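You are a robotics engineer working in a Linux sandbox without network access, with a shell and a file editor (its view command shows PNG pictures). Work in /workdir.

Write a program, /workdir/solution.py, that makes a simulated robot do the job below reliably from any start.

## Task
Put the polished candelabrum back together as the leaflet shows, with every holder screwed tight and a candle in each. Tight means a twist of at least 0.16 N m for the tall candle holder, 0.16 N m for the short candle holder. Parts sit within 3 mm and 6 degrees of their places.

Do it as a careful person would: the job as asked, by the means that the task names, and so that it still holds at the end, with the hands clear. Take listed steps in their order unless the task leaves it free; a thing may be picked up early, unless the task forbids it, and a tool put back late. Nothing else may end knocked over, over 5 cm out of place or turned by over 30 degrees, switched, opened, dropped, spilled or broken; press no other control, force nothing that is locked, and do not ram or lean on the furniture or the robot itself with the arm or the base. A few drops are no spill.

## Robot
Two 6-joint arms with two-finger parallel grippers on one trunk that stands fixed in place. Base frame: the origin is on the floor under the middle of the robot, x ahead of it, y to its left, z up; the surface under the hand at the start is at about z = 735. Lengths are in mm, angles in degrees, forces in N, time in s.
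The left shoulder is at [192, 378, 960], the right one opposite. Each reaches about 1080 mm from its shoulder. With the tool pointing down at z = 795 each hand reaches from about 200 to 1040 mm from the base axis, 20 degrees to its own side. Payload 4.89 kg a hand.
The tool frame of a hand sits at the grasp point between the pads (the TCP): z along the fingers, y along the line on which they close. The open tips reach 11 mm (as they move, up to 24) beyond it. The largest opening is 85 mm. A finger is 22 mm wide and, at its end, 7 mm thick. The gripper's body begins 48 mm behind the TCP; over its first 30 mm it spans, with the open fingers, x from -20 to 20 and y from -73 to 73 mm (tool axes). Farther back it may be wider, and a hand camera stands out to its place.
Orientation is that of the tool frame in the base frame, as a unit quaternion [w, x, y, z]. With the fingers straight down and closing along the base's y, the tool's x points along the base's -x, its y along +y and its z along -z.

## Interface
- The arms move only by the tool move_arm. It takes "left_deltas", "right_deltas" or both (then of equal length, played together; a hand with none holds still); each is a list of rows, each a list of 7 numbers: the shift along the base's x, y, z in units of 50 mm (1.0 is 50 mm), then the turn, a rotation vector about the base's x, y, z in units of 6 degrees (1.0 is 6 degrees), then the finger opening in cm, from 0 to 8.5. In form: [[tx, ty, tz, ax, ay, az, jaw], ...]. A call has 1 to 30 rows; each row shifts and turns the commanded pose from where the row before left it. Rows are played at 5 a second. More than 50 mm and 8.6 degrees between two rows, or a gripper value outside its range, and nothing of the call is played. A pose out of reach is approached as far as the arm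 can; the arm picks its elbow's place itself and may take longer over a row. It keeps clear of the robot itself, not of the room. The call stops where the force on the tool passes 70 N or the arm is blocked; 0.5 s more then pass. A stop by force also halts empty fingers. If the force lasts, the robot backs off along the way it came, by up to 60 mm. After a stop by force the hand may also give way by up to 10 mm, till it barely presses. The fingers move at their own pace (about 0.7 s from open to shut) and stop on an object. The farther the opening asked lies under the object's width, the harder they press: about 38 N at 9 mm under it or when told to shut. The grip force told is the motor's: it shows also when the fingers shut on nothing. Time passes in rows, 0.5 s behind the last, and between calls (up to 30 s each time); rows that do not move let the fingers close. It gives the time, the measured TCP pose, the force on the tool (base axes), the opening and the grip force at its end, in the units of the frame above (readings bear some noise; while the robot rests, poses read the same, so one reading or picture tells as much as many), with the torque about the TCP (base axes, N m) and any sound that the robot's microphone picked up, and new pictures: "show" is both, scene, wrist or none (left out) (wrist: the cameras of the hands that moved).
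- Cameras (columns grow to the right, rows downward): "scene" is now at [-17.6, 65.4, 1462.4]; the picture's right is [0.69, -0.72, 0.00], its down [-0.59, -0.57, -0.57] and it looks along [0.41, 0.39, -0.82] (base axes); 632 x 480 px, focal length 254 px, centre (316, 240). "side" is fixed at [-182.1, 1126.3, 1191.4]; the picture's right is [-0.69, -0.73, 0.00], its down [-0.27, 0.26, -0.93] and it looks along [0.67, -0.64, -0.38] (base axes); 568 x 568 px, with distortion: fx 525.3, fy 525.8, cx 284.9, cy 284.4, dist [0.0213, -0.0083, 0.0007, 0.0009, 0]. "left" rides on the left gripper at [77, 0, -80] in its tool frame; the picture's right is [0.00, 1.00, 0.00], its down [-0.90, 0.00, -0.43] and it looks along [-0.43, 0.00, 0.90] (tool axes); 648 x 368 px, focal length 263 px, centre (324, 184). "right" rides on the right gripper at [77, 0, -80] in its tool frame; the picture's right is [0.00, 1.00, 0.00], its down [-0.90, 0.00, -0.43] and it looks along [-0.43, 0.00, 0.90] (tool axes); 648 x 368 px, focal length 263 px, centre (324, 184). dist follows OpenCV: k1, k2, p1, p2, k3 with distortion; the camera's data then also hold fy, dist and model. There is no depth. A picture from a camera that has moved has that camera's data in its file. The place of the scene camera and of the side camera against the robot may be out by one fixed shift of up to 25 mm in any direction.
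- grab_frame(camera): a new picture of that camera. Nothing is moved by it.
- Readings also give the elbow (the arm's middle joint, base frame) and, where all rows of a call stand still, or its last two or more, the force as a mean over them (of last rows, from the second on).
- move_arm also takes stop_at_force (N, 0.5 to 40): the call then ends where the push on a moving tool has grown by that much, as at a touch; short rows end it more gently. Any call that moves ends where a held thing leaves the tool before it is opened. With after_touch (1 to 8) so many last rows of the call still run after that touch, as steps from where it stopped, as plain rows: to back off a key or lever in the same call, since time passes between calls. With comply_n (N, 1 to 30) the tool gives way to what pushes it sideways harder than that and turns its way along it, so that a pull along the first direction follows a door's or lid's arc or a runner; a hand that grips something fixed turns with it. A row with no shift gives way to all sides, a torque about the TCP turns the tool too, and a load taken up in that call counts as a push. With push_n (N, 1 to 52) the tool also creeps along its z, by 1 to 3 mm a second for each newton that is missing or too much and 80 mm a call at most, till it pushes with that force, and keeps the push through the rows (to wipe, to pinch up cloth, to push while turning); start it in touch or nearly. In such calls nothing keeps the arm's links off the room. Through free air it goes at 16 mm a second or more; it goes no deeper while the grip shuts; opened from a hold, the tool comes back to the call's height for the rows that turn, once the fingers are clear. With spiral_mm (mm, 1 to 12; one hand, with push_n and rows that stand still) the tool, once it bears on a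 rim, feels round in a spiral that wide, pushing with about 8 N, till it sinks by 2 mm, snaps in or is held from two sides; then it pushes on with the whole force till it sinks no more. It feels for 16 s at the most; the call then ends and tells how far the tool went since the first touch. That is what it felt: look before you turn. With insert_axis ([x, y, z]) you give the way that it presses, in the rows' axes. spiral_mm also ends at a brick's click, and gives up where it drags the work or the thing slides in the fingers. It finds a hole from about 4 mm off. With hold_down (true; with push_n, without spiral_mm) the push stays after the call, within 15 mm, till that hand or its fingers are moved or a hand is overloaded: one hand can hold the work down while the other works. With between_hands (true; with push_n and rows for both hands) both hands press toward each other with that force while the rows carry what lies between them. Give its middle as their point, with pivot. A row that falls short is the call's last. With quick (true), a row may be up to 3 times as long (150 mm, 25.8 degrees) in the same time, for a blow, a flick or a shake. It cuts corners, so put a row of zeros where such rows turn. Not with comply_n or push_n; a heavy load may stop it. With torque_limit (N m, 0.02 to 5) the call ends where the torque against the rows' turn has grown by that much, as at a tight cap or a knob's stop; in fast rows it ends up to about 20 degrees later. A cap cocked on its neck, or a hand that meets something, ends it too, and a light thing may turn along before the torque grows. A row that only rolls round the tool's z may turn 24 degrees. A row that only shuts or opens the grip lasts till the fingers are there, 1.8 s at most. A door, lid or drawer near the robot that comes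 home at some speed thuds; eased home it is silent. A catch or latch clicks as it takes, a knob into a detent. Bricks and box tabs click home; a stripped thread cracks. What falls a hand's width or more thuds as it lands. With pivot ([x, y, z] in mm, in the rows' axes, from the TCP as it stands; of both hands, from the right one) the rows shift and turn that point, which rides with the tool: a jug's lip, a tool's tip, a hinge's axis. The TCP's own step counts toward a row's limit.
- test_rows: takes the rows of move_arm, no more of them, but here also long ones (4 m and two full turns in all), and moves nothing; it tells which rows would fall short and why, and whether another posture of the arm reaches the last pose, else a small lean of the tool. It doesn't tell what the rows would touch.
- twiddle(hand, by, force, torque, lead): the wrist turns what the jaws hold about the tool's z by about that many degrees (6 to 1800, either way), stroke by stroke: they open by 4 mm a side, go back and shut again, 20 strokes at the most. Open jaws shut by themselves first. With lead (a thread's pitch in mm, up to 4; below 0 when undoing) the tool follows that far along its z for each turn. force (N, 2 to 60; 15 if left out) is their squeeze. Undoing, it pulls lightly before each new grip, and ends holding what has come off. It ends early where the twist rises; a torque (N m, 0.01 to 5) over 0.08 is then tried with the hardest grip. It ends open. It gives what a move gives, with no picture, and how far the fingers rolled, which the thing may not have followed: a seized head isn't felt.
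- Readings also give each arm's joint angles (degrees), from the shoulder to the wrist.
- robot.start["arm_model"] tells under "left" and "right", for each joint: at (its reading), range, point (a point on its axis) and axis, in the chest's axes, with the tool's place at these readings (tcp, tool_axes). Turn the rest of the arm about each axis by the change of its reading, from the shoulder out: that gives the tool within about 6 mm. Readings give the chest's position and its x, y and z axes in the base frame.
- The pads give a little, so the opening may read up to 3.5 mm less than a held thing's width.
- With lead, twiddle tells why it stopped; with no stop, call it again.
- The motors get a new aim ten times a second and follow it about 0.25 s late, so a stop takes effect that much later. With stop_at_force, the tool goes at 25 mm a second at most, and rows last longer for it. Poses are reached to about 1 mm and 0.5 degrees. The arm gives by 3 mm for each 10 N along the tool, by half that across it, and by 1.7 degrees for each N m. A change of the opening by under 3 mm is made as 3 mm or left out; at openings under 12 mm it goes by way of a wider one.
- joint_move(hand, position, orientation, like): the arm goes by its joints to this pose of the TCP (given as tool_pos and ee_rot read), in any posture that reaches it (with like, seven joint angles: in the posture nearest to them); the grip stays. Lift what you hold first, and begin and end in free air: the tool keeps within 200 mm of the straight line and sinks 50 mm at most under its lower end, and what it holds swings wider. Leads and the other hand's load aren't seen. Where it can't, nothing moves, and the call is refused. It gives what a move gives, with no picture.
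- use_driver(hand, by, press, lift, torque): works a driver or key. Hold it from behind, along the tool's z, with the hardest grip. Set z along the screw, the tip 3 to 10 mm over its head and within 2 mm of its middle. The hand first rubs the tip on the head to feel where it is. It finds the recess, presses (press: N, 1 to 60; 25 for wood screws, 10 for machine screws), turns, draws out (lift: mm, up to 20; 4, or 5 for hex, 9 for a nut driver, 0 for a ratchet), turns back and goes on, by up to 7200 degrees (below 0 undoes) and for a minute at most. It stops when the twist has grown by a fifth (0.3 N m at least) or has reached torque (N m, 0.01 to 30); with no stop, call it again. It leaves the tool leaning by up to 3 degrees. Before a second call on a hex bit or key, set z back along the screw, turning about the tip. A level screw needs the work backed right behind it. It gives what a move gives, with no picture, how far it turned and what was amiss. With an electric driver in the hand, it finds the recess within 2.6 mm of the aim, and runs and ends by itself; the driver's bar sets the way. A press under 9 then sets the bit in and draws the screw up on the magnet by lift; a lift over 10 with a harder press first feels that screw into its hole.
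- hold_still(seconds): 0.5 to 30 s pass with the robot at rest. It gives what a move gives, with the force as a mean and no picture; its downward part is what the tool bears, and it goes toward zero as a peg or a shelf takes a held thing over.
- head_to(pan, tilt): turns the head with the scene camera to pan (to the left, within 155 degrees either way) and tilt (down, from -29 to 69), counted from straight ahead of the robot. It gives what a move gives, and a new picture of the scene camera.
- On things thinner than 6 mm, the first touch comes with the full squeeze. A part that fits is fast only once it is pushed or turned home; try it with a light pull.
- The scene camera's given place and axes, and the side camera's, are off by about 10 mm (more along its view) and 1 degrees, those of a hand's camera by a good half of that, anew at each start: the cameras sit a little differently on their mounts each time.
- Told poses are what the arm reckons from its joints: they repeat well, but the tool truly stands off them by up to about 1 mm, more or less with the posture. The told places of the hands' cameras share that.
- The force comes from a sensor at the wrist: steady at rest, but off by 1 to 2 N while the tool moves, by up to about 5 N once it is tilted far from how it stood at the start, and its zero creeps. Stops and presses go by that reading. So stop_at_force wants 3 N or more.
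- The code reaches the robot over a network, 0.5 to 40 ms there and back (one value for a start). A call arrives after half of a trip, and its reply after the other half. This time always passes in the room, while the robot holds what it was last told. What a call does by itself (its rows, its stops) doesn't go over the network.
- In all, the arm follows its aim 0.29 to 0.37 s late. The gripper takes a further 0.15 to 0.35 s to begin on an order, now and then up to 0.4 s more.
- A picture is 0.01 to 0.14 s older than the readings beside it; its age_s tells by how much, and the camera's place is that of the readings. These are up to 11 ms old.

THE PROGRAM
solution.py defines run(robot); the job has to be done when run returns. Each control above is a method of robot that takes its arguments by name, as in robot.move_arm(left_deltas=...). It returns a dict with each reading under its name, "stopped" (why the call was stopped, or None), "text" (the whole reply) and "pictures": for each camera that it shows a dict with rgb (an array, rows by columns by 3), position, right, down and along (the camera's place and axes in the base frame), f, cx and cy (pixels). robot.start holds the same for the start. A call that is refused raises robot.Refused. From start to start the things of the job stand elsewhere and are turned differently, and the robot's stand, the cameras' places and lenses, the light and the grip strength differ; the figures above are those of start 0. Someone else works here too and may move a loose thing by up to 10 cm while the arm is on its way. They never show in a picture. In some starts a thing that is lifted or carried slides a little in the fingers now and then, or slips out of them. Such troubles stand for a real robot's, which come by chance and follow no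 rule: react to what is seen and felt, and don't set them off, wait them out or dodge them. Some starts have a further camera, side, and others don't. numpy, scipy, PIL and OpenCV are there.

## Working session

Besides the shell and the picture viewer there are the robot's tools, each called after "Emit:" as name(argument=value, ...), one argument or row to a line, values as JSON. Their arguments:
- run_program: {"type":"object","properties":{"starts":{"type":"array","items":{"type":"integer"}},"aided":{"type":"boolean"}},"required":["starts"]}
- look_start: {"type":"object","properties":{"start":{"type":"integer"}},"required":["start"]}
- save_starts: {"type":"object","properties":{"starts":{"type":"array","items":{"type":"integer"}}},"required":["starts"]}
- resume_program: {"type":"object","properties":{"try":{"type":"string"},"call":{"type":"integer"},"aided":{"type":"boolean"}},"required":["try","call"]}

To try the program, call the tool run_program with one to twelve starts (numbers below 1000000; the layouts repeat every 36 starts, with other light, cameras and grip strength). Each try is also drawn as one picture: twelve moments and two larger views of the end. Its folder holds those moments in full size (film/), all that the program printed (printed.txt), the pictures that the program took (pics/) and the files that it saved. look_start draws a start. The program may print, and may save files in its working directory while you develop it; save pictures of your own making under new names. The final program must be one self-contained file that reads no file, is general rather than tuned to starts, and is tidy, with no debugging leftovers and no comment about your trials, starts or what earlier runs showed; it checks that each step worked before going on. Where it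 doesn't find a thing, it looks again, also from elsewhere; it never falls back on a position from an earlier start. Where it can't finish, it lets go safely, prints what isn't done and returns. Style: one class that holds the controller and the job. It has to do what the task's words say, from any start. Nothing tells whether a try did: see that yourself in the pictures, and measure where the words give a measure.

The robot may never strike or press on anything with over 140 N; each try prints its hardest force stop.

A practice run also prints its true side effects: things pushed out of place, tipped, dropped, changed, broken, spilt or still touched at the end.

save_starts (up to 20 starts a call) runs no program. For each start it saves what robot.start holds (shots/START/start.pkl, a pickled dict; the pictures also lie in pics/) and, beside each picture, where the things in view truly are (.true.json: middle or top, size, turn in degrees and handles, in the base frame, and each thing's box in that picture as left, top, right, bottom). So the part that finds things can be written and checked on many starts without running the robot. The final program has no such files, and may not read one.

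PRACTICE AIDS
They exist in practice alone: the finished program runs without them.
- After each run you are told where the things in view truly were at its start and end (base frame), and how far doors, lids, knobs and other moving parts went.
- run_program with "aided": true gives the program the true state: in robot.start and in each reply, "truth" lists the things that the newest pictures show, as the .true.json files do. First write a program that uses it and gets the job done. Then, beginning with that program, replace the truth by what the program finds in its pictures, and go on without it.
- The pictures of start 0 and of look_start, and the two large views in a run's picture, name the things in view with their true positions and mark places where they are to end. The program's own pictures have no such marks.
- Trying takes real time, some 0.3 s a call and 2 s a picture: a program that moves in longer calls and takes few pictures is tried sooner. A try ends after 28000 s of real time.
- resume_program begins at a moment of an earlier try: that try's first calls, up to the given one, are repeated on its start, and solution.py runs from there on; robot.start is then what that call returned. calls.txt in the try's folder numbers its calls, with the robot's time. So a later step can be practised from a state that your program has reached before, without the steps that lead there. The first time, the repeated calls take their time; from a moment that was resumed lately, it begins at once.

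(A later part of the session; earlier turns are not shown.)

```bash
cd /workdir; cat src/30_parts.py
```

```text
    # ------------------------------------------------------------------ the parts' shapes

    @staticmethod
    def lathe(outline):
        """Points about 1 mm apart on a turned surface, each with its outward normal."""
        rings = []
        for (r0, z0), (r1, z1) in zip(outline, outline[1:]):
            length = np.hypot(r1 - r0, z1 - z0)
            for share in (np.arange(np.ceil(length)) + 0.5) / np.ceil(length):
                r, z = r0 + share * (r1 - r0), z0 + share * (z1 - z0)
                angles = np.linspace(0, 2 * np.pi, int(2 * np.pi * r) + 3, endpoint=False)
                c, s, out, up = np.cos(angles), np.sin(angles), (z1 - z0) / length, (r0 - r1) / length
                rings.append(np.stack([r * c, r * s, z + 0 * c, out * c, out * s, up + 0 * c], 1))
        return np.vstack(rings)

    def shape(self, kind):
        """The surface of a kind of part, with the origin under its middle."""
        pieces = [self.lathe(KINDS[kind].outline)]
        if kind == "base":
            plate = self.grid(6.0 * UP, 0.0, (BASE_HALF - 0.5,) * 2, 1.0).reshape(-1, 3)
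            plate = plate[np.hypot(plate[:, 0], plate[:, 1]) > 53.0]
            pieces.append(np.hstack([plate, np.tile(UP, (len(plate), 1))]))
        if kind == "branch":
            arm = [self.lathe(ARM_END) + [ARM_REACH, 0, 0, 0, 0, 0]]
            curve = np.array([(r, 0.0, z) for r, z in ARM_CURVE])
            for start, end in zip(curve, curve[1:]):
                length = np.linalg.norm(end - start)
                tube = self.lathe([(4.5, 0), (4.5, length)]).reshape(-1, 2, 3) @ self.axes_along((end - start) / length).T
                arm.append((tube + [start, 0 * start]).reshape(-1, 6))
            arm = np.vstack(arm).reshape(-1, 2, 3)
            pieces += [(arm @ self.spin(yaw).T).reshape(-1, 6) for yaw in (0, 90, 180, 270)]
        points, normals = np.hsplit(np.vstack(pieces).astype(np.float32), 2)
        hollow = "holder" in kind and ((points * normals)[:, :2].sum(1) < -1.0) | (
            (np.hypot(points[:, 0], points[:, 1]) < 11.5) & (points[:, 2] > points[:, 2].max() - 19))
        height = points[:, 2].max()
        outer = points[np.argsort(-np.linalg.norm(points - height / 2 * UP, axis=1))]
        hull = outer[np.unique(np.floor(outer / 12.0), axis=0, return_index=True)[1]]
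        return SimpleNamespace(points=points, normals=normals, plain=hollow | np.full(len(points), kind == "candle"),
                               hull=hull, solids=self.enclosure(kind), height=height,
                               radius=np.hypot(points[:, 0], points[:, 1]).max())

    def part_axes(self, yaw, tilt):
        """The axes of a part whose top leans by tilt toward the heading yaw."""
        return self.spin(yaw) @ Rotation.from_euler("y", tilt, degrees=True).as_matrix()

    def ground(self, points):
        return np.where((np.abs(self.in_mat_axes(points)[..., :2]) < MAT_HALF).all(-1), MAT_Z, TABLE_Z)

    def put(self, kind, middle, yaw=0.0, tilt=0.0, z=None):
        """A part with its middle over the given place: resting on the table, or with its foot at z."""
        shape, axes = self.shapes[kind], self.part_axes(yaw, tilt)
        foot = np.array([middle[0], middle[1], 0.0]) - axes[:, 2] * shape.height / 2 * [1, 1, 0]
        if z is None:
            points = foot + shape.points[::3] @ axes.T
            foot[2] = MAT_Z if kind in ("base", "branch") else (self.ground(points) - points[:, 2]).max()
        else:
            foot[2] = z
        return SimpleNamespace(kind=kind, foot=foot, middle=foot + axes[:, 2] * shape.height / 2, axes=axes,
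                               yaw=yaw, tilt=tilt, z=z, gain=0.0, match=0.0, merit=0.0, sure=False, place=None)

    # ------------------------------------------------------------------ finding parts

    def evidence(self, view, kind):
        """Per pixel, from -1 to 1: how much it looks like that kind of part; 0 where it is hidden."""
        key = "ivory" if kind == "candle" else "silver"
        if key not in view.maps:
            red, blue, green = self.colours(view, 0.7)
            if key == "silver":
                warmth = (np.exp(red) - np.minimum(1.0, np.exp(blue))) * green / (green + 54.0)
                likeness = np.clip((0.05 - warmth) / 0.03, -1.0, np.clip(green / 70.0, 0.5, 1.0))
                mirrored = self.shows(view, self.mat_solid(-4.0)) & (red + 3.0 * blue < 0.05) & (blue < -0.03)
                likeness[mirrored] = np.maximum(likeness, np.clip((0.13 - warmth) / 0.03, -0.05, 0.7))[mirrored]
            else:
                likeness = np.clip(np.min([(-0.118 - blue) / 0.015, (blue + 0.23) / 0.04, (0.13 - red) / 0.03], 0), -1.0, 1.0)
            for screen in filter(None, (self.leaflet, self.own_body()[0]) if key == "silver" else ()):
                likeness[self.shows(view, screen)] = 0.0
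            view.maps[key] = (likeness * self.unhidden(view)).astype(np.float32)
        return view.maps[key]

    def shows(self, view, box):
        """True on the pixels whose rays meet the box."""
        rows, columns = view.rgb.shape[:2]
        rays = self.rays(view, np.dstack(np.meshgrid(np.arange(0.5, columns, 2), np.arange(0.5, rows, 2)))) @ box.axes
        eye = (view.at - box.centre) @ box.axes
        first, second = ((side * box.half - eye) / (rays + 1e-9) for side in (-1, 1))
        met = np.maximum(np.minimum(first, second).max(2), 0.0) < np.maximum(first, second).min(2)
        return cv2.resize(met.astype(np.uint8), (columns, rows), interpolation=cv2.INTER_NEAREST) > 0

    def sprite(self, part, view, cell=1.5):
        """Evenly spread points of the part that the camera sees, and how silvery each should look.

        Polished metal looks silvery only where it mirrors the room; elsewhere it mirrors the table.
        """
        shape = self.shapes[part.kind]
        eye = ((view.at - part.foot) @ part.axes).astype(np.float32)
        toward = eye - shape.points
        facing = (toward * shape.normals).sum(1)
        front = np.flatnonzero(facing > 0)
        across = self.axes_along(eye / np.linalg.norm(eye)).astype(np.float32)
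        local = toward[front] @ across
        scale = np.linalg.norm(eye) / cell / np.maximum(local[:, 2:], 1.0)
        cells = np.round(local[:, :2] * scale)
        order = np.argsort(local[:, 2])
        nearest = order[np.unique((cells[:, 0] * 4096 + cells[:, 1])[order], return_index=True)[1]]
        seen = front[nearest]
        points = eye - np.column_stack([cells[nearest] / scale[nearest], local[nearest, 2]]) @ across.T
        mirrored = (2 * facing[seen, None] * shape.normals[seen] - toward[seen]) @ part.axes[2]
        silvery = np.clip(0.6 + 2.5 * mirrored / np.linalg.norm(toward[seen], axis=1), 0.0, 1.0)
        area = (cell * (view.at[2] - MAT_Z) / max(view.at[2] - part.foot[2], 50.0)) ** 2
        return points, np.where(shape.plain[seen], 1.0 if part.kind == "candle" else 0.7, silvery) * area

    def cover(self, part, view, grow=0):
        """1 on the pixels that the part covers."""
        mask = np.zeros(view.rgb.shape[:2], np.uint8)
        points = part.foot + self.shapes[part.kind].points @ part.axes.T
        pixels = np.round(self.project(view, points[(points - view.at) @ view.axes[:, 2] > 30.0])).astype(int)
        pixels = pixels[(pixels >= 0).all(1) & (pixels < mask.shape[::-1]).all(1)]
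        mask[pixels[:, 1], pixels[:, 0]] = 1
        mask = cv2.morphologyEx(mask, cv2.MORPH_CLOSE, np.ones((5, 5), np.uint8))
        return cv2.dilate(mask, np.ones((2 * grow + 1,) * 2, np.uint8))

    def scenes(self, views, kind, others):
        """The views, each with its evidence for a kind of part, less what other parts account for."""
        scenes = []
        for view in views:
            evidence = self.evidence(view, kind).copy()
            if self.rack:
                evidence[self.shows(view, self.rack) & (evidence < -0.1)] = -0.1
            for other in others:
                self.account_for(other, view, evidence)
            scenes.append((view, evidence))
        return scenes

    def account_for(self, part, view, evidence):
        evidence[self.cover(part, view, 1) > 0] = -0.15

    def nearest_scenes(self, scenes, place, count):
        """The few scenes that show the surroundings of a place best."""
        around = self.grid(place, 0.0, (20.0, 20.0), 10.0)
        worth = [(self.sample(view, evidence, around) != 0).mean() ** 2 * (view.at - place)[2]
                 / np.linalg.norm(view.at - place) ** 2 for view, evidence in scenes]
        return [scenes[index] for index in np.argsort(worth)[::-1][:count] if worth[index] > 0.3 * max(worth)]

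    def try_moves(self, part, scenes, sprites, shifts, turns=(0.0,)):
        """The silver that the part explains (mm² a view) when shifted and turned in each given way."""
        gains = np.zeros((len(turns), len(shifts)))
        for (view, evidence), (points, weights) in zip(scenes, sprites):
            lit = weights > 0
            offsets = part.foot - part.middle + points[lit] @ part.axes.T
            for row, turn in enumerate(turns):
                places = part.middle + offsets @ self.spin(turn).T + shifts[:, None]
                gains[row] += self.sample(view, evidence, places) @ weights[lit]
        return gains / max(len(scenes), 1)

    def best_move(self, part, scenes, reach, count, turn=0.0, cell=1.5):
        """The part at the best of a grid of nearby places and headings."""
        sprites = [self.sprite(part, view, cell) for view, _ in scenes]
        shifts = self.grid(np.zeros(3), 0.0, (reach, reach), 2 * reach / (count - 1)).reshape(-1, 3)
        turns = np.linspace(-turn, turn, 5) if turn else (0.0,)
        gains = self.try_moves(part, scenes, sprites, shifts, turns)
        row, column = np.unravel_index(gains.argmax(), gains.shape)
        moved = self.put(part.kind, part.middle + shifts[column], part.yaw + turns[row], part.tilt, part.z)
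        moved.gain = gains[row, column]
        shown = [(self.sample(view, evidence, (moved.foot + points @ moved.axes.T)[None]) != 0) @ weights
                 for (view, evidence), (points, weights) in zip(scenes, sprites)]
        moved.match = moved.gain / max(np.mean(shown) if shown else 0.0, 100.0)
        return moved

    def edges(self, view):
        """Per pixel, the strength and doubled direction of any edge, as a vector no longer than 1."""
        if "edges" not in view.maps:
            rgb = cv2.GaussianBlur(view.rgb.astype(np.float32), (0, 0), 0.8)
            du, dv = (cv2.Sobel(rgb, -1, *order, scale=1 / 8) for order in ((1, 0), (0, 1)))
            size = np.sqrt((du * du + dv * dv).sum(2))
            scale = self.unhidden(view, 0) / ((size + 0.1) * (size + 14.0))
            view.maps["edges"] = np.dstack([(du * du - dv * dv).sum(2) * scale, 2 * (du * dv).sum(2) * scale])
        return view.maps["edges"]

    def ring(self, centre, radius, axes=np.eye(3)):
        """Points along a circle, each with the circle's direction there."""
        angles = np.linspace(0, 2 * np.pi, int(3 * radius) + 16, endpoint=False)
        out = np.outer(np.cos(angles), axes[:, 0]) + np.outer(np.sin(angles), axes[:, 1])
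        return np.stack([centre + radius * out, np.cross(axes[:, 2], out)], 1)

    def edge_support(self, views, lines, shifts):
        """For each shift of the lines, how well edges in the pictures run along them, up to about 0.7."""
        support = np.zeros(len(shifts))
        for view in views:
            run = self.project(view, lines.sum(1)) - self.project(view, lines[:, 0])
            angles = 2 * np.arctan2(run[:, 1], run[:, 0])
            seen = self.sample(view, self.edges(view), lines[:, 0] + shifts[:, None], cv2.INTER_CUBIC)
            support -= (seen[..., 0] @ np.cos(angles) + seen[..., 1] @ np.sin(angles)) / len(lines)
        return support / len(views)

    def snap(self, views, lines, reach, axes=np.eye(3)):
        """The shift, along the first two axes, that lays the lines on edges, and their support there."""
        shift = np.zeros(3)
        for span, pitch in ((reach, 0.5), (0.5, 0.1)):
            shifts = shift + self.grid(np.zeros(3), 0.0, (span, span), pitch).reshape(-1, 3) @ axes.T
            support = self.edge_support(views, lines, shifts)
            shift = shifts[support.argmax()]
        return shift, support.max()

    def on_edge(self, part, margin=0.0):
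        """Whether the part lies across the mat's edge, where it may lean any way."""
        points = part.foot + self.shapes[part.kind].points[::9] @ part.axes.T
        inside = (MAT_HALF - np.abs(self.in_mat_axes(points)[:, :2])).min(1)
        return part.z is None and part.kind not in ("base", "branch") and inside.min() < margin and inside.max() > -margin

    def refine(self, part, scenes, reach=6.0):
        big = self.shapes[part.kind].radius > 40.0
        while reach > 0.4:
            turn = reach * (0.8 if big else 3.0) if big or part.tilt % 180 else 0.0
            part = self.best_move(part, scenes, reach, 5, turn, 2.5 if big else 1.5)
            if self.on_edge(part) and part.tilt % 180:
                part = max((self.best_move(self.put(part.kind, part.middle, part.yaw, part.tilt + lean * reach),
                                           scenes, reach / 2, 3) for lean in (0.0, -2.0, 2.0)),
                           key=lambda fit: fit.gain - SETTLING * fit.middle[2])
            reach *= 0.55
        if 0.0 < abs(part.tilt) < 10.0:
            return self.best_move(self.put(part.kind, part.middle), scenes, 1.0, 5)
        return part

    def guesses(self, kind, place):
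        """The ways in which a part of this kind may rest at a place."""
        if kind in ("base", "branch"):
            return [self.put(kind, place, yaw) for yaw in np.arange(0.0, 90.0, 7.5)]
        guesses = [self.put(kind, place, yaw, tilt) for tilt in KINDS[kind].tilts
                   for yaw in (np.arange(0.0, 360.0, 22.5) if tilt % 180 else (0.0,))]
        if kind == "pan":
            guesses.append(self.put(kind, place, z=MAT_Z + PEG_HEIGHT))
        if kind not in ("pan", "candle") and self.on_edge(guesses[0], 15.0):
            guesses += [self.put(kind, place, self.mat.yaw + yaw, tilt)
                        for yaw in range(0, 360, 45) for tilt in ((25.0,) if kind == "collar" else (50.0,))]
        return guesses

    def rims(self, part):
        """The part's sharp edges, as points with their directions."""
        lines = [self.ring(z * UP, radius) for radius, z in KINDS[part.kind].rims]
        for out in map(self.heading, (0, 90, 180, 270)):
            along = np.cross(UP, out)
            if part.kind == "branch":
                lines.append(self.ring(ARM_REACH * out + DISC[1] * UP, DISC[0]))
            if part.kind == "base":
                lines.append([(BASE_HALF * out + step * along + 6.0 * UP, along) for step in np.arange(-55.0, 56.0, 2.0)])
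        return np.vstack(lines) @ part.axes.T + [part.foot, np.zeros(3)]

    def align(self, part, views, reach=3.0):
        """The standing part laid on its edges in the pictures, and how well they support it."""
        fits = []
        for span, count in ((3.0, 7), (0.5, 5)) if part.kind in ("base", "branch") else ((0.0, 1),):
            for turn in np.linspace(-span, span, count):
                turned = self.put(part.kind, part.middle, part.yaw + turn, part.tilt, part.z)
                shift, support = self.snap(views, self.rims(turned), reach)
                fits.append((self.put(part.kind, part.middle + shift, turned.yaw, part.tilt, part.z), support))
            part, reach = max(fits, key=lambda fit: fit[1])[0], 1.0
        return max(fits, key=lambda fit: fit[1])

    def judge(self, part, scenes):
        """Gives a fit its merit: usual poses count more, and so do clear rims; a patch of something larger counts less."""
        part.merit = part.gain * (0.7 if part.tilt == 180 or (part.kind == "collar" and part.tilt > 60) else 1.0)
        if part.kind == "candle" and part.tilt:
            hull = part.foot + self.shapes["candle"].hull @ part.axes.T
            in_rack = self.rack and self.distance([self.rack], np.column_stack([hull, np.zeros(len(hull))])).min() < -6.0
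            part.merit *= 0.0 if in_rack else 0.5
        if part.tilt % 180:
            settled = min(self.put(part.kind, part.middle, part.yaw, tilt).middle[2]
                          for tilt in part.tilt + np.arange(-24.0, 25.0, 4.0))
            part.merit -= SETTLING * (part.middle[2] - settled)
            if np.abs(np.subtract(KINDS[part.kind].tilts, part.tilt)).min() > 8.0 and not self.on_edge(part):
                part.merit *= 0.5
        if self.ground(part.middle) == TABLE_Z:
            around = self.ring(part.middle, self.shapes[part.kind].radius + 25.0)[None, :, 0]
            part.merit *= np.mean([self.sample(view, evidence, around) < 0.4 for view, evidence in scenes]) ** 2
        if KINDS[part.kind].rims and part.tilt < 60 and part.kind != "branch":
            support = self.snap([view for view, _ in scenes], self.rims(part), 3.0)[1]
            part.merit += 700.0 * max(support - 0.3, 0.0)
        return part

    def identify(self, kinds, place, scenes, reach=12.0):
        """The best fit of a part of one of these kinds within reach of a place."""
        fits = []
        for kind in kinds:
            cell = 4.0 if self.shapes[kind].radius > 40.0 else 2.5
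            rough = [self.best_move(guess, scenes[:3], reach, int(reach / 2) + 1, cell=cell)
                     for guess in self.guesses(kind, place)]
            rough.sort(key=lambda fit: -fit.gain)
            best_of_pose = {(fit.tilt, fit.z): fit for fit in rough[::-1]}.values()
            fits += [self.judge(self.refine(fit, scenes), scenes) for rank, fit in enumerate(rough)
                     if (rank < 2 or any(fit is best for best in best_of_pose)) and fit.gain > max(0.5 * rough[0].gain, 0.0)]
        return max(fits, key=lambda fit: fit.merit, default=None)

    def plausible(self, fit):
        return (fit is not None and fit.match > 0.15 and fit.merit > min(5.0 * self.shapes[fit.kind].radius ** 1.3, 800.0)
                and self.in_mat_axes(fit.middle)[0] > TABLE_FRONT)

    def ruled_out(self, fit):
        """Whether a close look has already shown that there is no such part in this place."""
        return any(np.linalg.norm(fit.middle - part.middle) < 12.0 for part in self.barren[-3:])

    def spots(self, scenes, size, heights):
        """Places on the table where the views agree on a patch of about this size, the plainest first."""
        agreed = []
        for z in heights:
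            points = self.grid(self.on_mat(60.0, 0.0, z), self.mat.yaw, (264.0, 480.0), 3.0)
            mean, weight = self.mosaic(scenes, points)
            agreed.append(cv2.GaussianBlur(mean, (0, 0), size / 12.0))
        agreed = np.max(agreed, 0)
        points[..., 2] = MAT_Z + 12.0
        agreed[(self.in_mat_axes(points)[..., 0] < TABLE_FRONT) | (weight < 0.3) | self.behind_leaflet(points)] = -1.0
        peaks = (agreed == cv2.dilate(agreed, np.ones((9, 9), np.uint8))) & (agreed > -0.08)
        return points[peaks][np.argsort(-agreed[peaks])]

    def behind_leaflet(self, points):
        if not self.leaflet:
            return False
        local = (points - self.leaflet.centre) @ self.leaflet.axes
        return (local[..., 0] > -self.leaflet.half[0] - 15.0) & (np.abs(local[..., 1]) < self.leaflet.half[1])

    def of_kind(self, kind):
        return [part for part in self.parts if part.kind == kind]

    def base(self):
        return self.of_kind("base")[0]

    def from_base(self, part):
        return np.linalg.norm((part.middle - self.base().foot)[:2])

    def missing(self, kinds=KINDS):
        return [kind for kind in kinds if len(self.of_kind(kind)) < KINDS[kind].count]

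    def take_stock(self, views):
        """Searches the pictures for the parts whose places aren't known, the biggest kinds first."""
        for kinds, size, heights in ((["base"], 100, [752]), (["candle"], 18, [750, 790, 815]), (["pan"], 44, [748, 758]),
                                     (["branch"], 20, [784]), (SMALL_KINDS, 14, [750, 762, 774, 786, 798])):
            if not self.missing(kinds):
                continue
            scenes = self.scenes(views, kinds[0], self.parts)
            places = self.spots(scenes, size, heights)[:3 if size > 50 else 16]
            fits = {}
            while self.missing(kinds):
                for index, place in enumerate(places):
                    if index not in fits:
                        fits[index] = self.identify(self.missing(kinds), place, self.nearest_scenes(scenes, place, 5))
                best = max((fit for fit in fits.values() if self.plausible(fit) and not self.ruled_out(fit)),
                           key=lambda fit: fit.merit, default=None)
                if best is None:
                    break
                self.parts.append(best)
                for view, evidence in scenes:
                    self.account_for(best, view, evidence)
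                fits = {index: fit for index, fit in fits.items() if fit is None or (
                    fit.kind in self.missing(kinds) and np.linalg.norm(fit.middle - best.middle) > 70.0)}
            self.note_fixtures()

    def note_fixtures(self):
        """Learns from the candles and pans where their rack and their pegs stand."""
        standing = [self.in_mat_axes(part.foot) for part in self.of_kind("candle") if part.tilt == 0]
        if len(standing) > 2 and not self.rack:
            low, high = np.min(standing, 0), np.max(standing, 0)
            self.rack = self.box(self.on_mat(*(low + high)[:2] / 2), self.mat.yaw, (high - low) * [0.5, 0.5, 0] + RACK_MARGIN)
        if not self.pegs:
            self.pegs = [self.rod(part.foot - PEG_HEIGHT * UP, part.foot + 8.0 * UP, 11.0)
                         for part in self.of_kind("pan") if part.z == MAT_Z + PEG_HEIGHT]
```

```bash
cd /workdir; cat src/40_handle.py
```

```text
    # ------------------------------------------------------------------ looking before handling

    def close_views(self, target, distance, hands=None):
        """Two pictures of a place from close by, from different sides."""
        hands = hands or self.hands_for(target)
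        ahead = self.bearing(target - self.arms[hands[0]].root)
        views = [self.look(hands, target, distance, ahead + turn, pitch) for turn, pitch in ((45, 66), (-35, 84))]
        if not any(views):
            raise RuntimeError("no camera gets near enough to look")
        return list(filter(None, views))

    def others(self, part):
        return [other for other in self.parts if other is not part]

    def loose(self, kind):
        return [part for part in self.of_kind(kind) if part.place is None]

    def lose(self, part):
        self.parts, self.lost = self.others(part), True

    def inspect(self, part):
        """Looks closely at a loose part. What is there takes its place in the list; None if nothing is."""
        views = self.close_views(part.middle, 150.0 + 0.7 * self.shapes[part.kind].radius + 0.4 * self.shapes[part.kind].height)
        scenes = self.scenes(views, part.kind, self.others(part))
        kinds = [place.kind for place in PLACES if not self.fitted(place)]
        kinds = [kind for kind in SMALL_KINDS if kind in kinds] if part.kind in SMALL_KINDS else [part.kind]
        fit = self.identify(kinds, part.middle, scenes, 16.0)
        self.dev_part('inspect', fit, part)  #DEV
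        if not self.plausible(fit):
            self.lose(part)
            self.barren.append(part)
            return None
        fit.sure, fit.views = True, views
        self.parts = self.others(part) + [fit]
        return fit

    def search(self):
        """Looks over the table again, each time from another side; forgets the parts that have gone, finds the missing."""
        self.searches += 1
        self.note('search', self.searches, self.missing())  #DEV
        views = self.overview((35.0, -35.0, 90.0, -90.0, 15.0, 60.0, -60.0)[(self.searches - 1) % 7])
        self.parts = [part for part in self.parts
                      if part.place or part.kind == "base" or self.match_near(part, views, 9.0) > -0.1]
        self.take_stock(views)
        self.lost = False
        self.dev_stock()  #DEV

    def look_for(self, kind):
        """Searches till nothing is lost and a loose part of this kind is known. It may have been taken for another."""
        for _ in range(4):
            if self.lost:
                self.search()
            doubtful = [part for some in SMALL_KINDS for part in self.loose(some) if kind in SMALL_KINDS]
            for part in sorted(doubtful, key=lambda part: (part.sure, part.merit)):
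                if not self.loose(kind):
                    self.inspect(part)
            if self.loose(kind):
                return
            self.lost = True
        raise RuntimeError(f"no {kind} is to be found")

    def match_near(self, part, views, reach):
        """How well the part matches the pictures at the best place within reach, from -1 to 1."""
        scenes = self.nearest_scenes(self.scenes(views, part.kind, self.others(part)), part.middle, 3)
        match = self.best_move(part, scenes, reach, 2 * int(np.ceil(reach / 3.0)) + 1, cell=2.0).match
        if reach == 9.0 and match < 0.3: self.note('  near', part.kind, self.in_mat_axes(part.middle).round(), round(match, 2))  #DEV
        return match

    def still_there(self, part, views):
        self.note('  still', part.kind, round(self.match_near(part, views, 2.0), 2), round(self.match_near(part, views, 15.0), 2))  #DEV
        return self.match_near(part, views, 2.0) > max(self.match_near(part, views, 15.0) - 0.3, -0.25)

    # ------------------------------------------------------------------ grips

    def margins(self, hand, poses, width, opening, rise=LIFT, retreat=BACK_OFF, without=None):
        """The room that the hand has at each pose, coming along its fingers or going up; -99 if it has none."""
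        back = np.zeros_like(poses)
        back[:, :3] = -self.tool_axes(poses)[:, :, 2]
        gaps = np.where(self.clearance(hand, poses, width, self.table_top()) > 1.2, 60.0, -99.0)
        things = self.things(without) + self.arm_solids(self.other(hand), self.rest_pose(self.other(hand)))
        for station, jaws in ((poses, opening), (poses, width), (poses + retreat / 2 * back, opening),
                              (poses + retreat * back, opening), (self.raised(poses, rise / 2), width),
                              (self.raised(poses, rise), width)):
            fit = gaps > 1.5
            gaps[fit] = np.minimum(gaps[fit], self.clearance(hand, station[fit], jaws, things))
        return np.where(gaps > 1.5, gaps, -99.0)

    def strain(self, hand, poses, gaps):
        """How awkward each pose is: tight, tilted, near the end of a joint or far from the present heading."""
        slack = self.posture_at(hand, poses).slack
        return (5.0 * np.maximum(10.0 - gaps, 0.0) + 0.8 * np.abs(poses[:, 4]) + 0.05 * np.maximum(120.0 - slack[:, 5], 0.0)
                + 0.8 * np.maximum(30.0 - slack.min(1), 0.0) + 0.03 * np.abs(self.wrap(poses[:, 3] - self.pose(hand)[3])))

    def grip_place(self, part, askew=0.0):
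        """Where the fingers meet a part and how wide it is there; on a lying part they may be set askew."""
        if not askew:
            width, height = KINDS[part.kind].grip
            return part.foot + height * part.axes[:, 2], width
        across = self.heading(part.yaw + askew + 90.0)
        extent = (part.foot - part.middle + self.shapes[part.kind].points @ part.axes.T) @ across
        return part.middle + (extent.max() + extent.min()) / 2 * across, np.ptp(extent)

    def grip_poses(self, place, width, yaws, tilts, bite):
        """Poses in which the finger tips reach by bite beyond the gripping place."""
        poses = np.array([[0.0, 0.0, 0.0, yaw, tilt] for yaw in yaws for tilt in tilts])
        poses[:, :3] = place - (self.tip_reach(width) - bite) * self.tool_axes(poses)[:, :, 2]
        return poses

    def grips(self, part, askew=0.0, cramped=False):
        """The workable ways to take a part, the easiest first; failing all others, those with a short approach."""
        rise, retreat = (30.0, 35.0) if cramped else (LIFT, BACK_OFF)
        place, width = self.grip_place(part, askew)
        if part.kind == "branch":
            yaws = part.yaw + np.array([45.0, 135.0, 225.0, 315.0])
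        elif part.tilt % 180:
            yaws = part.yaw + askew + np.array([0.0, 180.0])
        else:
            yaws = np.arange(0.0, 360.0, 15.0)
        leeway = 0.25 * width if askew % 90 or part.kind == "branch" else 4.5
        grips = []
        for hand, (spare, wide_cost), bite in itertools.product(self.calibrated, SPARES.items(), BITES):
            if width + spare > 85.0:
                continue
            poses = self.grip_poses(place, width, yaws, LYING_TILTS if part.tilt else TILTS, bite)
            gaps = self.margins(hand, poses, width, width + spare, rise, retreat, part)
            costs = self.strain(hand, poses, gaps) + wide_cost + BITES[bite]
            grips += [SimpleNamespace(hand=hand, pose=pose, bite=bite, width=width, leeway=leeway,
                                      opening=width + spare, rise=rise, retreat=retreat, cost=cost + 60.0 * cramped)
                      for pose, cost in zip(poses[gaps > 0], costs[gaps > 0])]
        return sorted(grips, key=lambda grip: grip.cost) if grips or cramped else self.grips(part, askew, True)

    def hold(self, part, pose, width):
        """How a part sits in a hand that closes on it at this pose, and the hand's tilt, if any, that stands it up."""
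        axes, height = self.tool_axes(pose), KINDS[part.kind].grip[1]
        if abs(part.axes[:, 2] @ axes[:, 1]) > 0.2:
            own_axes, foot, upright = axes.T @ part.axes, (part.foot - pose[:3]) @ axes, None
        else:
            lean = part.tilt if abs(self.wrap(part.yaw - pose[3])) < 90.0 else -part.tilt
            own_axes, upright = axes.T @ (self.part_axes(pose[3], lean) if part.tilt else part.axes), self.wrap(pose[4] + lean)
            foot = (part.foot + height * part.axes[:, 2] - pose[:3]) @ axes * [1, 0, 1] - height * own_axes[:, 2]
        return SimpleNamespace(kind=part.kind, foot=foot, axes=own_axes, tilt=part.tilt, upright=upright,
                               hull=foot + self.shapes[part.kind].hull @ own_axes.T, width=width)

    def backed(self, pose, by):
        return np.array([*(pose[:3] - by * self.tool_axes(pose)[:, 2]), *pose[3:]])

    def holding(self, hand):
        return bool(self.held[hand]) and self.reading[f"{hand}_grip_width"] > self.jaw[hand] + 2.5

    def pick(self, part, grip):
        """Takes the part and lifts it. False if it isn't where it was seen or isn't caught well."""
        hand = grip.hand
        self.rest(self.other(hand))
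        self.set_jaw(hand, grip.opening)
        if not self.travel(hand, self.backed(grip.pose, grip.retreat)):
            raise RuntimeError(f"there is no way to the {part.kind}")
        view = self.picture(hand)
        if not self.still_there(part, [view]):
            self.note('not there any more')  #DEV
            part.sure = False
            return False
        exact = self.align(part, part.views + [view])[0] if part.tilt == 0 and KINDS[part.kind].rims else part
        self.dev_part('exact', exact, part)  #DEV
        pose = grip.pose + [*(exact.foot - part.foot), exact.yaw - part.yaw, 0.0]
        self.slide(hand, self.backed(pose, 0.7 * grip.retreat))
        self.slide(hand, pose, stop_at_force=5.0)
        arrived = np.linalg.norm(self.pose(hand)[:3] - pose[:3]) < 3.0
        width = self.set_jaw(hand, grip.width - grip.leeway - SQUEEZE) if arrived else 0.0
        self.note('pick', part.kind, hand, pose[3:].round(), 'bite', grip.bite, 'open', grip.opening, 'cost', round(grip.cost), 'w', width, self.reading[f'{hand}_grasp_force'], (self.pose(hand) - pose)[:3].round(1))  #DEV
        if abs(width - grip.width) > grip.leeway:
            self.set_jaw(hand, grip.opening)
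            self.slide(hand, self.backed(pose, grip.retreat))
            part.sure = False
            return False
        self.held[hand] = self.hold(exact, np.array([*self.pose(hand)[:3], *pose[3:]]), width)
        self.parts = self.others(part)
        for station, step in zip(self.way_up(hand, pose, grip.rise), (10.0, 20.0, 20.0)):
            if not (self.slide(hand, station, step) and self.holding(hand)):
                raise RuntimeError(f"the {part.kind} slipped out or got caught")
        return True

    def way_up(self, hand, pose, rise):
        """The stations of a lift. A part from near the table's front is first brought inward, low over the felt."""
        low, short = self.raised(pose, 14.0), -60.0 - self.in_mat_axes(pose[:3])[0]
        for inward in short * np.array([1.0, 0.7, 0.4]) if short > 20.0 else ():
            inside = low + [*inward * self.heading(self.mat.yaw), 0.0, 0.0]
            high = self.raised(inside, rise - 14.0)
            way = np.vstack([np.linspace(low, inside, 10), np.linspace(inside, high, 5)])
            if self.clearance(hand, way, self.held[hand].width, self.things(), self.load_balls(hand)).min() > 4.0:
                return low, inside, high
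        return self.raised(pose, 25.0), self.raised(pose, rise)

    def release(self, hand):
        """Opens the hand and draws it back along its fingers."""
        self.set_jaw(hand, self.held[hand].width + RELEASE)
        self.held[hand], pose = None, self.pose(hand)
        self.slide(hand, self.within_reach(hand, pose, self.backed(pose, BACK_OFF)))

    # ------------------------------------------------------------------ setting parts down

    def free_spots(self, hand, kind, without):
        """Places on the felt with room for a part, the roomiest and handiest first."""
        radius = self.shapes[kind].radius
        spots = self.grid(self.on_mat(0.0, 0.0), self.mat.yaw, MAT_HALF - radius - 25.0, 15.0).reshape(-1, 3)
        spots = spots[np.linalg.norm(spots - self.base().foot, axis=1) > SPREAD + 15.0]
        balls = np.stack([np.column_stack([spots + z * UP, np.full(len(spots), 40.0 + radius)]) for z in (20.0, 110.0)])
        room = self.distance(self.things(without), balls).min(0) + 40.0
        unhandy = sum(np.maximum(np.abs(np.linalg.norm((spots - self.arms[user].root)[:, :2], axis=1) - 580.0), 120.0)
                      for user in (hand, self.hands_for(self.base().foot)[0]))
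        chosen = []
        near_front = np.maximum(-20.0 - self.in_mat_axes(spots)[:, 0], 0.0)
        for index in np.argsort(0.12 * unhandy + 0.4 * near_front - np.minimum(room, 80.0)):
            if room[index] > 12.0 and all(np.linalg.norm(spots[index] - spot) > 50.0 for spot in chosen):
                chosen.append(spots[index])
        return chosen[:25]

    def landings(self, hand, held, tilt, without=None):
        """Poses that set a held part down on the felt with the hand at this tilt, each with the part as left."""
        shape = self.shapes[held.kind]
        for spot in self.free_spots(hand, held.kind, without):
            poses = np.array([[0.0, 0.0, 0.0, yaw, tilt] for yaw in np.arange(0.0, 360.0, 30.0)])
            axes = self.tool_axes(poses)
            poses[:, :3] = spot - axes @ (held.foot + shape.height / 2 * held.axes[:, 2])
            poses[:, 2] = MAT_Z + 2.0 - ((held.foot + shape.points @ held.axes.T) @ axes[0, 2]).min()
            gaps = self.margins(hand, poses, held.width, held.width + RELEASE, without=without)
            lean = np.degrees(np.arccos(np.clip(axes[0, 2] @ held.axes[:, 2], -1.0, 1.0)))
            rest = min(KINDS[held.kind].tilts, key=lambda rest: abs(lean - rest))
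            for index in np.argsort(self.strain(hand, poses, gaps))[:4 if rest else 1]:
                if gaps[index] > 6.0:
                    own_x, _, own_z = (axes[index] @ held.axes).T
                    yield poses[index], self.put(held.kind, spot, self.bearing(own_z if rest % 180 else own_x), rest)

    def set_down(self, hand, pose, part):
        """Leaves the held part on the felt. False, with nothing moved, if there is no way to the pose."""
        if not self.travel(hand, self.raised(pose, LIFT)):
            return False
        self.slide(hand, self.raised(pose, 35.0))
        self.slide(hand, self.raised(pose, -12.0), stop_at_force=3.0)
        self.note('set down', part.kind, part.tilt, self.in_mat_axes(part.middle).round(), pose[3:].round(), 'dz', (self.pose(hand) - pose)[2].round(1))  #DEV
        self.parts.append(part)
        self.release(hand)
        return True

    def standing_tilts(self, held):
        """The hand's tilts at which a held part comes to stand once it is let go; upside down, to lie."""
        if held.upright is None:
            return []
        leeway = 78.0 if held.tilt > 150.0 else 22.0 if held.kind == "collar" else 4.0
        tilts = np.clip([held.upright, held.upright - 20.0 * np.sign(held.upright)], min(LYING_TILTS), max(LYING_TILTS))
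        return [float(tilt) for tilt in tilts if abs(held.upright - tilt) < leeway]

    def shifts(self, part, grips):
        """Ways to move a part to free felt, as grip, landing and the part as left; those that stand it up first."""
        options = {}
        for grip in grips:
            held = self.hold(part, grip.pose, grip.width)
            costs = {tilt: 0.8 * abs(tilt) + 2.0 * abs(held.upright - tilt) for tilt in self.standing_tilts(held)}
            for tilt, cost in {grip.pose[4]: 200.0, **costs}.items():
                options.setdefault((grip.hand, grip.pose[4], grip.bite, tilt), (grip.cost + cost, grip, held, tilt))
        for _, grip, held, tilt in sorted(options.values(), key=lambda option: option[0]):
            for pose, left in itertools.islice(self.landings(grip.hand, held, tilt, part), 8):
                yield grip, pose, left

    def shift(self, part, seating_cost):
        """Moves a part to where a next grip can stand it up or seat it. False if there is no way to."""
        def promising(left):
            self.parts = self.others(part) + [left]
            onward = self.grips(left)
            self.parts = self.others(left) + [part]
            if left.tilt:
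                return any(self.standing_tilts(self.hold(left, grip.pose, grip.width)) for grip in onward)
            return any(seating_cost(grip) < np.inf for grip in onward)

        for askew in ASKEW if part.tilt % 180 else (0.0,):
            for grip, pose, left in itertools.islice(self.shifts(part, self.grips(part, askew)), 30):
                if promising(left):
                    if self.pick(part, grip) and not self.set_down(grip.hand, pose, left):
                        self.recover()
                    return True
        return False

    def easiest(self, kind):
        """The loose part of a kind that is simplest to take; of equals, the one nearest to the base."""
        def effort(part):
            grips = self.grips(part) if part.tilt else None
            return 0.0 if grips is None else 100.0 + grips[0].cost if grips else 1000.0

        return min(self.loose(kind), key=lambda part: (effort(part), not part.sure, self.from_base(part)))

    def choose(self, place):
        """A loose part for a place, stood up if it lay, and a grip with which it can be seated there."""
        seating_cost = self.seating_cost(place)
        for _ in range(8):
            self.look_for(place.kind)
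            part = self.inspect(self.easiest(place.kind))
            if part is None or part.kind != place.kind:
                continue
            best = None if part.tilt else min(self.grips(part), key=lambda grip: grip.cost + seating_cost(grip), default=None)
            if best and seating_cost(best) < np.inf:
                return part, best
            if not self.shift(part, seating_cost):
                raise RuntimeError(f"there is no way to take the {place.kind}")
        raise RuntimeError(f"no {place.kind} could be found and stood up")

    def make_room(self):
        """Moves parts from under the branch's spread while they can still be reached."""
        for _ in range(6):
            near = [part for kind in ("tall holder", "short holder") for part in self.loose(kind) if self.from_base(part) < SPREAD]
            if self.lost:
                self.search()
            elif near:
                part = self.inspect(near[0])
                if part and self.from_base(part) < SPREAD:
                    place = next(place for place in PLACES if place.kind == part.kind)
                    self.shift(part, self.seating_cost(place))
```

```bash
cd /workdir; cat src/50_job.py dev/hooks.py
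```

```text
    # ------------------------------------------------------------------ the candelabrum

    def fitted(self, place):
        return next((part for part in self.parts if part.place is place), None)

    def seat(self, place):
        """The part of a place as it is to stand there, going by the base."""
        base = self.base()
        if place.arm is None:
            return self.put(place.kind, base.foot, base.yaw, z=place.z)
        return self.put(place.kind, base.foot + ARM_REACH * self.heading(base.yaw + 90.0 * place.arm), z=place.z)

    def carry_along(self, shift, turn=0.0):
        """Shifts and turns the base and all that is fitted to it."""
        pivot = self.base().foot
        for part in self.parts:
            if part.place or part.kind == "base":
                moved = (pivot + shift + self.spin(turn) @ (part.foot - pivot) - part.foot) * [1, 1, 0]
                part.foot, part.middle, part.yaw = part.foot + moved, part.middle + moved, part.yaw + turn
                part.axes = self.part_axes(part.yaw, part.tilt)

    def find_base(self):
        """Looks over the table for the base, which isn't where it was."""
        base, views = self.base(), self.overview(0.0)
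        scenes = self.scenes(views, "base", [])
        fits = [self.identify(["base"], spot, self.nearest_scenes(scenes, spot, 5)) for spot in self.spots(scenes, 100, [752])[:3]]
        found = max(filter(self.plausible, fits), key=lambda fit: fit.merit, default=None)
        self.note('find base', found and (found.foot - base.foot).round())  #DEV
        if found:
            self.carry_along(found.foot - base.foot, (found.yaw - base.yaw + 45.0) % 90.0 - 45.0)

    def locate(self, place, hand):
        """Looks at the rod, stud or cup of a place with this hand, and tells just where its part is to stand."""
        hands = [hand] + [other for other in self.calibrated if other != hand]
        for _ in range(2):
            base, seat = self.base(), self.seat(place)
            if place.arm is None and place.kind != "candle":
                found, support = self.align(base, self.close_views(base.foot + 60.0 * UP, 215.0, hands), 8.0)
                shift, turn = found.foot - base.foot, found.yaw - base.yaw
            else:
                under = [part for part in self.parts if part.place and part.place.arm == place.arm]
                lines = (self.rims(self.put(under[-1].kind, seat.foot, z=under[-1].z)) if under
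                         else self.ring(seat.foot - 0.5 * UP, DISC[0]))
                (shift, support), turn = self.snap(self.close_views(seat.foot, 150.0, hands), lines, 8.0), 0.0
            self.note('locate', hand, shift.round(1), round(turn, 1), round(support, 2))  #DEV
            if support > 0.3:
                self.carry_along(shift, turn)
                return self.seat(place)
            self.find_base()
        raise RuntimeError(f"the place of the {place.kind} can't be made out")

    def seat_poses(self, hand, held, seat, place):
        """Poses in which this hand can stand the held part on its seat and leave it, the easiest first."""
        if held.kind == "branch":
            yaws = seat.yaw + np.array([45.0, 135.0, 225.0, 315.0])
        else:
            yaws = np.arange(0.0, 360.0, 15.0)
        poses = np.array([[0.0, 0.0, 0.0, yaw, held.upright] for yaw in yaws])
        poses[:, :3] = seat.foot - self.tool_axes(poses) @ held.foot
        retreat = 22.0 if "holder" in held.kind else BACK_OFF
        gaps = self.margins(hand, poses, held.width, held.width + RELEASE, place.entry - place.z + 10.0, retreat)
        if "holder" in held.kind:
            gaps[(self.posture_at(hand, poses).slack[:, 5] < 110.0) | (abs(held.upright) > 1.0)] = -99.0
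        costs = self.strain(hand, poses, gaps)
        order = [index for index in np.argsort(costs) if gaps[index] > 0.0]
        return poses[order], costs[order]

    def seating_cost(self, place):
        """A function that tells how awkward it is to seat a part that was taken with a given grip."""
        @functools.lru_cache(maxsize=None)
        def cost(hand, tilt, bite):
            pose = self.grip_poses(grip_place, width, [seat.yaw + 45.0], [tilt], bite)[0]
            return min(self.seat_poses(hand, self.hold(seat, pose, width), seat, place)[1], default=np.inf)

        seat = self.seat(place)
        grip_place, width = self.grip_place(seat)
        return lambda grip: cost(grip.hand, grip.pose[4], grip.bite)

    def touch(self, hand, pose):
        """Goes down till the held part bears; how far that is above the pose, or None if it bore on nothing."""
        free = self.slide(hand, self.raised(pose, -8.0), stop_at_force=3.0)
        self.note('  touch', not free, 'left', (self.pose(hand) - pose)[[2, 0, 1]].round(1), self.reading[f'{hand}_contact_force'], self.reading[f'{hand}_grip_width'])  #DEV
        return None if free or not self.holding(hand) else self.pose(hand)[2] - pose[2]

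    def feel_around(self, hand, pose):
        """Searches for the hole under light pressure, and moves the pose over where that ended."""
        ended = self.bear_down(hand, 3, push_n=6.0, spiral_mm=4.0, insert_axis=[0.0, 0.0, -1.0])
        self.note('  spiral', (self.pose(hand) - pose)[[2, 0, 1]].round(1), ended and ended[29:75])  #DEV
        pose[:2] = self.pose(hand)[:2]
        return bool(ended) and "two sides" in ended

    def lower(self, hand, pose, place):
        """Lets the held part down over its rod or stud, or into its cup. True if it got there."""
        depth, caught = place.entry - place.z, False
        for attempt in range(4):
            left = self.touch(hand, pose)
            if left is None or left > depth + 8.0:
                return False
            if left < SEATED or caught and left < min(depth / 2, 10.0):
                return True
            if attempt < 3:
                caught = self.feel_around(hand, pose)
        return False

    def start_thread(self, hand, pose):
        """Sets the held holder on its stud and gives it a first turn. True if it then stands a light pull."""
        for attempt in range(3):
            left = self.touch(hand, pose)
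            if left is None or left > THREAD + 12.0:
                return False
            if attempt or left > THREAD + 1.4:
                self.feel_around(hand, pose)
            self.bear_down(hand, 8, -96.0, push_n=3.0)
            turned = self.pose(hand)
            self.slide(hand, self.raised(turned, 5.0), 1.5, stop_at_force=4.0)
            self.note('  pull', round(turned[2] - pose[2], 1), round(self.pose(hand)[2] - turned[2], 1))  #DEV
            if self.holding(hand) and self.pose(hand)[2] < turned[2] + 2.0:
                return True
            self.slide(hand, np.array([*self.pose(hand)[:3], *pose[3:]]))
        return False

    def twist(self, hand):
        """The twist, in N m, that the holder between the fingers stands against a small further turn."""
        self.set_jaw(hand, self.held[hand].width - 10.0)
        pose, before = self.pose(hand), self.reading[f"{hand}_moment"][2]
        self.slide(hand, pose + [0, 0, 0, -2.0, 0])
        self.note('  twist', before, self.reading[f"{hand}_moment"][2], (self.pose(hand) - pose).round(1))  #DEV
        return abs(self.reading[f"{hand}_moment"][2] - before)

    def screw(self, hand):
        """Screws the holder between the fingers down. True once it is tight."""
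        for needed in TIGHT * np.array([1.15, 1.15, 1.15, 1.15, 1.1, 1.05, 1.0]):
            self.ordered[hand] = None
            z = self.pose(hand)[2]  #DEV
            reply = self.command("twiddle", hand=hand, by=1800.0, force=20.0, torque=1.4 * TIGHT, lead=1.0)
            self.note('  twiddle', reply['stopped'], reply.get('fingers rolled'), 'dz', round(self.pose(hand)[2] - z, 1), self.reading[f'{hand}_grip_width'])  #DEV
            if reply["stopped"] and self.twist(hand) > needed:
                return True
        return False

    def sits(self, part, views):
        """Whether the pictures show the part on its place: by its rims, or a candle by its colour."""
        if KINDS[part.kind].rims:
            shown = self.align(part, views, 3.0)[1]
        else:
            shown = self.best_move(part, self.scenes(views, part.kind, []), 3.0, 5).match
        self.note('  sits' if len(views) == 1 else '  sits2', part.kind, round(shown, 2))  #DEV
        return shown > 0.17

    def fit(self, place):
        """Brings a part to one place of the leaflet and checks that it sits there."""
        if place.kind == "branch":
            self.make_room()
        part, grip = self.choose(place)
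        hand, rise = grip.hand, place.entry - place.z + HOVER
        seat = self.locate(place, hand)
        if not self.pick(part, grip):
            raise RuntimeError(f"the {place.kind} was not caught")
        poses = self.seat_poses(hand, self.held[hand], seat, place)[0]
        for pose in poses[:6]:
            hover = self.within_reach(hand, pose, self.raised(pose, rise))
            if self.travel(hand, hover):
                break
        else:
            raise RuntimeError(f"there is no way to the place of the {place.kind}")
        self.dev_hover(hand, seat, pose)  #DEV
        screwed = "holder" in place.kind
        if not (self.start_thread(hand, pose) if screwed else self.lower(hand, pose, place)):
            self.slide(hand, np.array([*pose[:2], *hover[2:]]), 10.0)
            raise RuntimeError(f"the {place.kind} did not go onto its place")
        tight = not screwed or self.screw(hand)
        self.release(hand)
        seat.place = place
        self.parts.append(seat)
        self.dev_part('placed', seat, seat)  #DEV
        if place.kind in ('collar', 'branch'): self.sits(seat, self.close_views(seat.middle, 170.0))  #DEV
        if not (self.sits(seat, [self.picture(hand)]) or self.sits(seat, self.close_views(seat.middle, 170.0))):
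            self.lose(seat)
            raise RuntimeError(f"the {place.kind} does not sit on its place")
        if not tight:
            self.slack.append(place)

    def recover(self):
        """Frees both hands: what one still holds is set down on the felt."""
        for hand in HANDS:
            held = self.held[hand]
            if held and not self.holding(hand):
                self.held[hand], self.lost, self.barren = None, True, []
                self.set_jaw(hand, held.width + RELEASE)
                self.slide(hand, self.raised(self.pose(hand), 40.0))
            elif held:
                if not any(self.set_down(hand, pose, part) for tilt in self.standing_tilts(held) + [self.pose(hand)[4]]
                           for pose, part in self.landings(hand, held, tilt)):
                    raise RuntimeError(f"there is no room to set the {held.kind} down")

    def let_go(self):
        """Frees the hands whatever it takes, and draws them back as far as there is a way."""
        with contextlib.suppress(*self.troubles):
            self.recover()
        for hand in HANDS:
            with contextlib.suppress(*self.troubles):
                if self.held[hand]:
                    pose = self.pose(hand)
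                    self.slide(hand, self.raised(pose, TABLE_Z - pose[2]), stop_at_force=3.0)
                    self.release(hand)
                if self.mat:
                    self.rest(hand)

    # ------------------------------------------------------------------ the job

    def persist(self, place):
        """Tries a place till its part sits there; raises the last trouble if it never does."""
        for attempts_left in reversed(range(ATTEMPTS)):
            try:
                self.note('=====', place.kind, place.arm)  #DEV
                self.recover()
                self.fit(place)
            except self.troubles as trouble:
                self.note('TROUBLE', trouble)  #DEV
                if not attempts_left:
                    raise
            if self.fitted(place):
                return

    def candles_stand(self):
        """A last look at the whole. A candle that isn't in its holder any more is struck from the list."""
        views = self.close_views(self.base().foot + 190.0 * UP, 260.0)
        fallen = [part for part in self.of_kind("candle") if part.place
                  and not (self.sits(part, views) or self.sits(part, self.close_views(part.middle, 170.0)))]
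        for part in fallen:
            self.lose(part)
        return not fallen

    def assemble(self):
        self.take_stock(self.survey())
        self.dev_stock()  #DEV
        for _ in range(2):
            if self.missing():
                self.search()
        self.look_for("base")
        for _ in range(3):
            for place in PLACES:
                if not self.fitted(place):
                    self.persist(place)
                if self.slack:
                    raise RuntimeError(f"a {place.kind} does not get tight")
            if self.candles_stand():
                return

    def run(self):
        try:
            self.assemble()
        except self.troubles as trouble:
            print(f"Stopped: {trouble}.")
        self.let_go()
        undone = [place.kind for place in PLACES if not self.fitted(place) or place in self.slack]
        print("Not done: " + ", ".join(undone) + "." if undone else "The candelabrum is put together.")

    def note(self,*a):
        with open('log.txt','a') as f: print(f"[{self.reading['time_s']:.0f} #{self.robot.n} p{self.robot.p-1}]",*a,file=f)
        if a[0]=='TROUBLE' or a[0]=='DUMP':
            import pickle,traceback,copy
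            st={k:v for k,v in vars(self).items() if k not in('robot','shapes','dev_views','troubles')}
            st['reading']={k:v for k,v in self.reading.items() if k!='pictures'}
            st['parts']=[SimpleNamespace(**{k:v for k,v in vars(p).items() if k!='views'}) for p in self.parts]
            pickle.dump(st,open(f'state{self.robot.n}.pkl','wb'))
            if a[0]=='TROUBLE': open('log.txt','a').write('    '+'>'.join(f.name for f in traceback.extract_tb(a[1].__traceback__))+'\n')
    def dev_truth(self,part):
        KN={'fluted column':'column','round collar':'collar','candelabrum branch':'branch','drip pan':'pan','ivory candle':'candle','tall candle holder':'tall holder','short candle holder':'short holder'}
        ts=[t for t in self.robot.truth if KN.get(t['name'])==part.kind]
        t=min(ts,key=lambda t:np.linalg.norm(part.middle-t['centre'])) if ts else None
        if t is None or np.linalg.norm(part.middle-t['centre'])>40: return 'no truth'
        return f"err {(part.middle-t['centre']).round(1)} t{t['tilt']}"+(f" yaw {(part.yaw-t['yaw']+45)%90-45:.1f}" if part.kind=='branch' else '')
    def dev_part(self,what,fit,old):
        if fit is None: return self.note(what,'None',old.kind,self.in_mat_axes(old.middle).round())
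        self.note(what,fit.kind,self.in_mat_axes(fit.middle).round(),'t',round(fit.tilt),'y',round(self.wrap(fit.yaw-self.mat.yaw)),'d',(fit.middle-old.middle).round(1),'g',round(fit.gain),round(fit.merit),'m',round(fit.match,2),self.dev_truth(fit))
    def dev_stock(self):
        self.note('stock missing',self.missing(),' | '.join(f"{p.kind[:6]} {self.in_mat_axes(p.middle).round().astype(int)} t{p.tilt:.0f} {p.merit:.0f}" for p in self.parts if not p.place))
        if hasattr(self,'dev_views'):
            import pickle,copy
            V={'wide':[copy.copy(v) for v in self.dev_views[0]],'leaf':[copy.copy(v) for v in self.dev_views[1] if v],'cast':self.cast,'mount':self.mount,'mat':self.mat,'leaflet':self.leaflet,'parts':self.parts}
            for v in V['wide']+V['leaf']: v.rgb=cv2.imencode('.png',v.rgb)[1]; v.maps={}
            pickle.dump(V,open('survey.pkl','wb')); del self.dev_views
    def dev_hover(self,hand,seat,pose):
        v=self.picture(hand); h=self.held[hand]; R=self.measured_axes(hand)
        p=SimpleNamespace(kind=h.kind,foot=v.tcp+R@h.foot,axes=R@h.axes,yaw=seat.yaw); p.middle=p.foot+p.axes[:,2]*self.shapes[h.kind].height/2
        s=self.snap([v],self.rims(p),5,R) if KINDS[h.kind].rims else (np.zeros(3),0)
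        self.note('hover',hand,pose[3:].round(),'foot',h.foot.round(1),'snap',(s[0]@R).round(1),round(s[1],2),self.dev_truth(p))
class Spy:
    def __init__(s,r): s.r=r; s.n=0; s.p=0; s.start=r.start; s.Refused=r.Refused; s.truth=r.start.get('truth',[])
    def __getattr__(s,name):
        def call(**k):
            s.n+=1; o=getattr(s.r,name)(**k)
            if name=='grab_frame': s.truth=o.get('truth',[]); s.p+=1
            if 'heard' in o.get('text',''): open('log.txt','a').write(f"HEARD #{s.n} {[l for l in o['text'].splitlines() if 'heard' in l]}\n")
            if o.get('stopped') and not k.get('stop_at_force') and not k.get('spiral_mm') and name!='twiddle': open('log.txt','a').write(f"STOPPED #{s.n} {o['stopped']}\n")
            return o
        return call
ONLY=False
def run(robot):
    import time,traceback
    np.set_printoptions(precision=2,suppress=True,linewidth=200)
    job=CandelabrumJob(Spy(robot)); t=time.process_time()
    try: job.run() if not ONLY else (job.take_stock(job.survey()),job.dev_stock())
    except Exception: job.note(traceback.format_exc()); print('EXC')
    log=open('log.txt').read()
    print('fitted',sum(bool(p.place) for p in job.parts),'troubles',log.count('TROUBLE'),'searches',log.count('] search'),'spirals',log.count('spiral'),'heard',log.count('HEARD'),'cpu',round(time.process_time()-t))
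```

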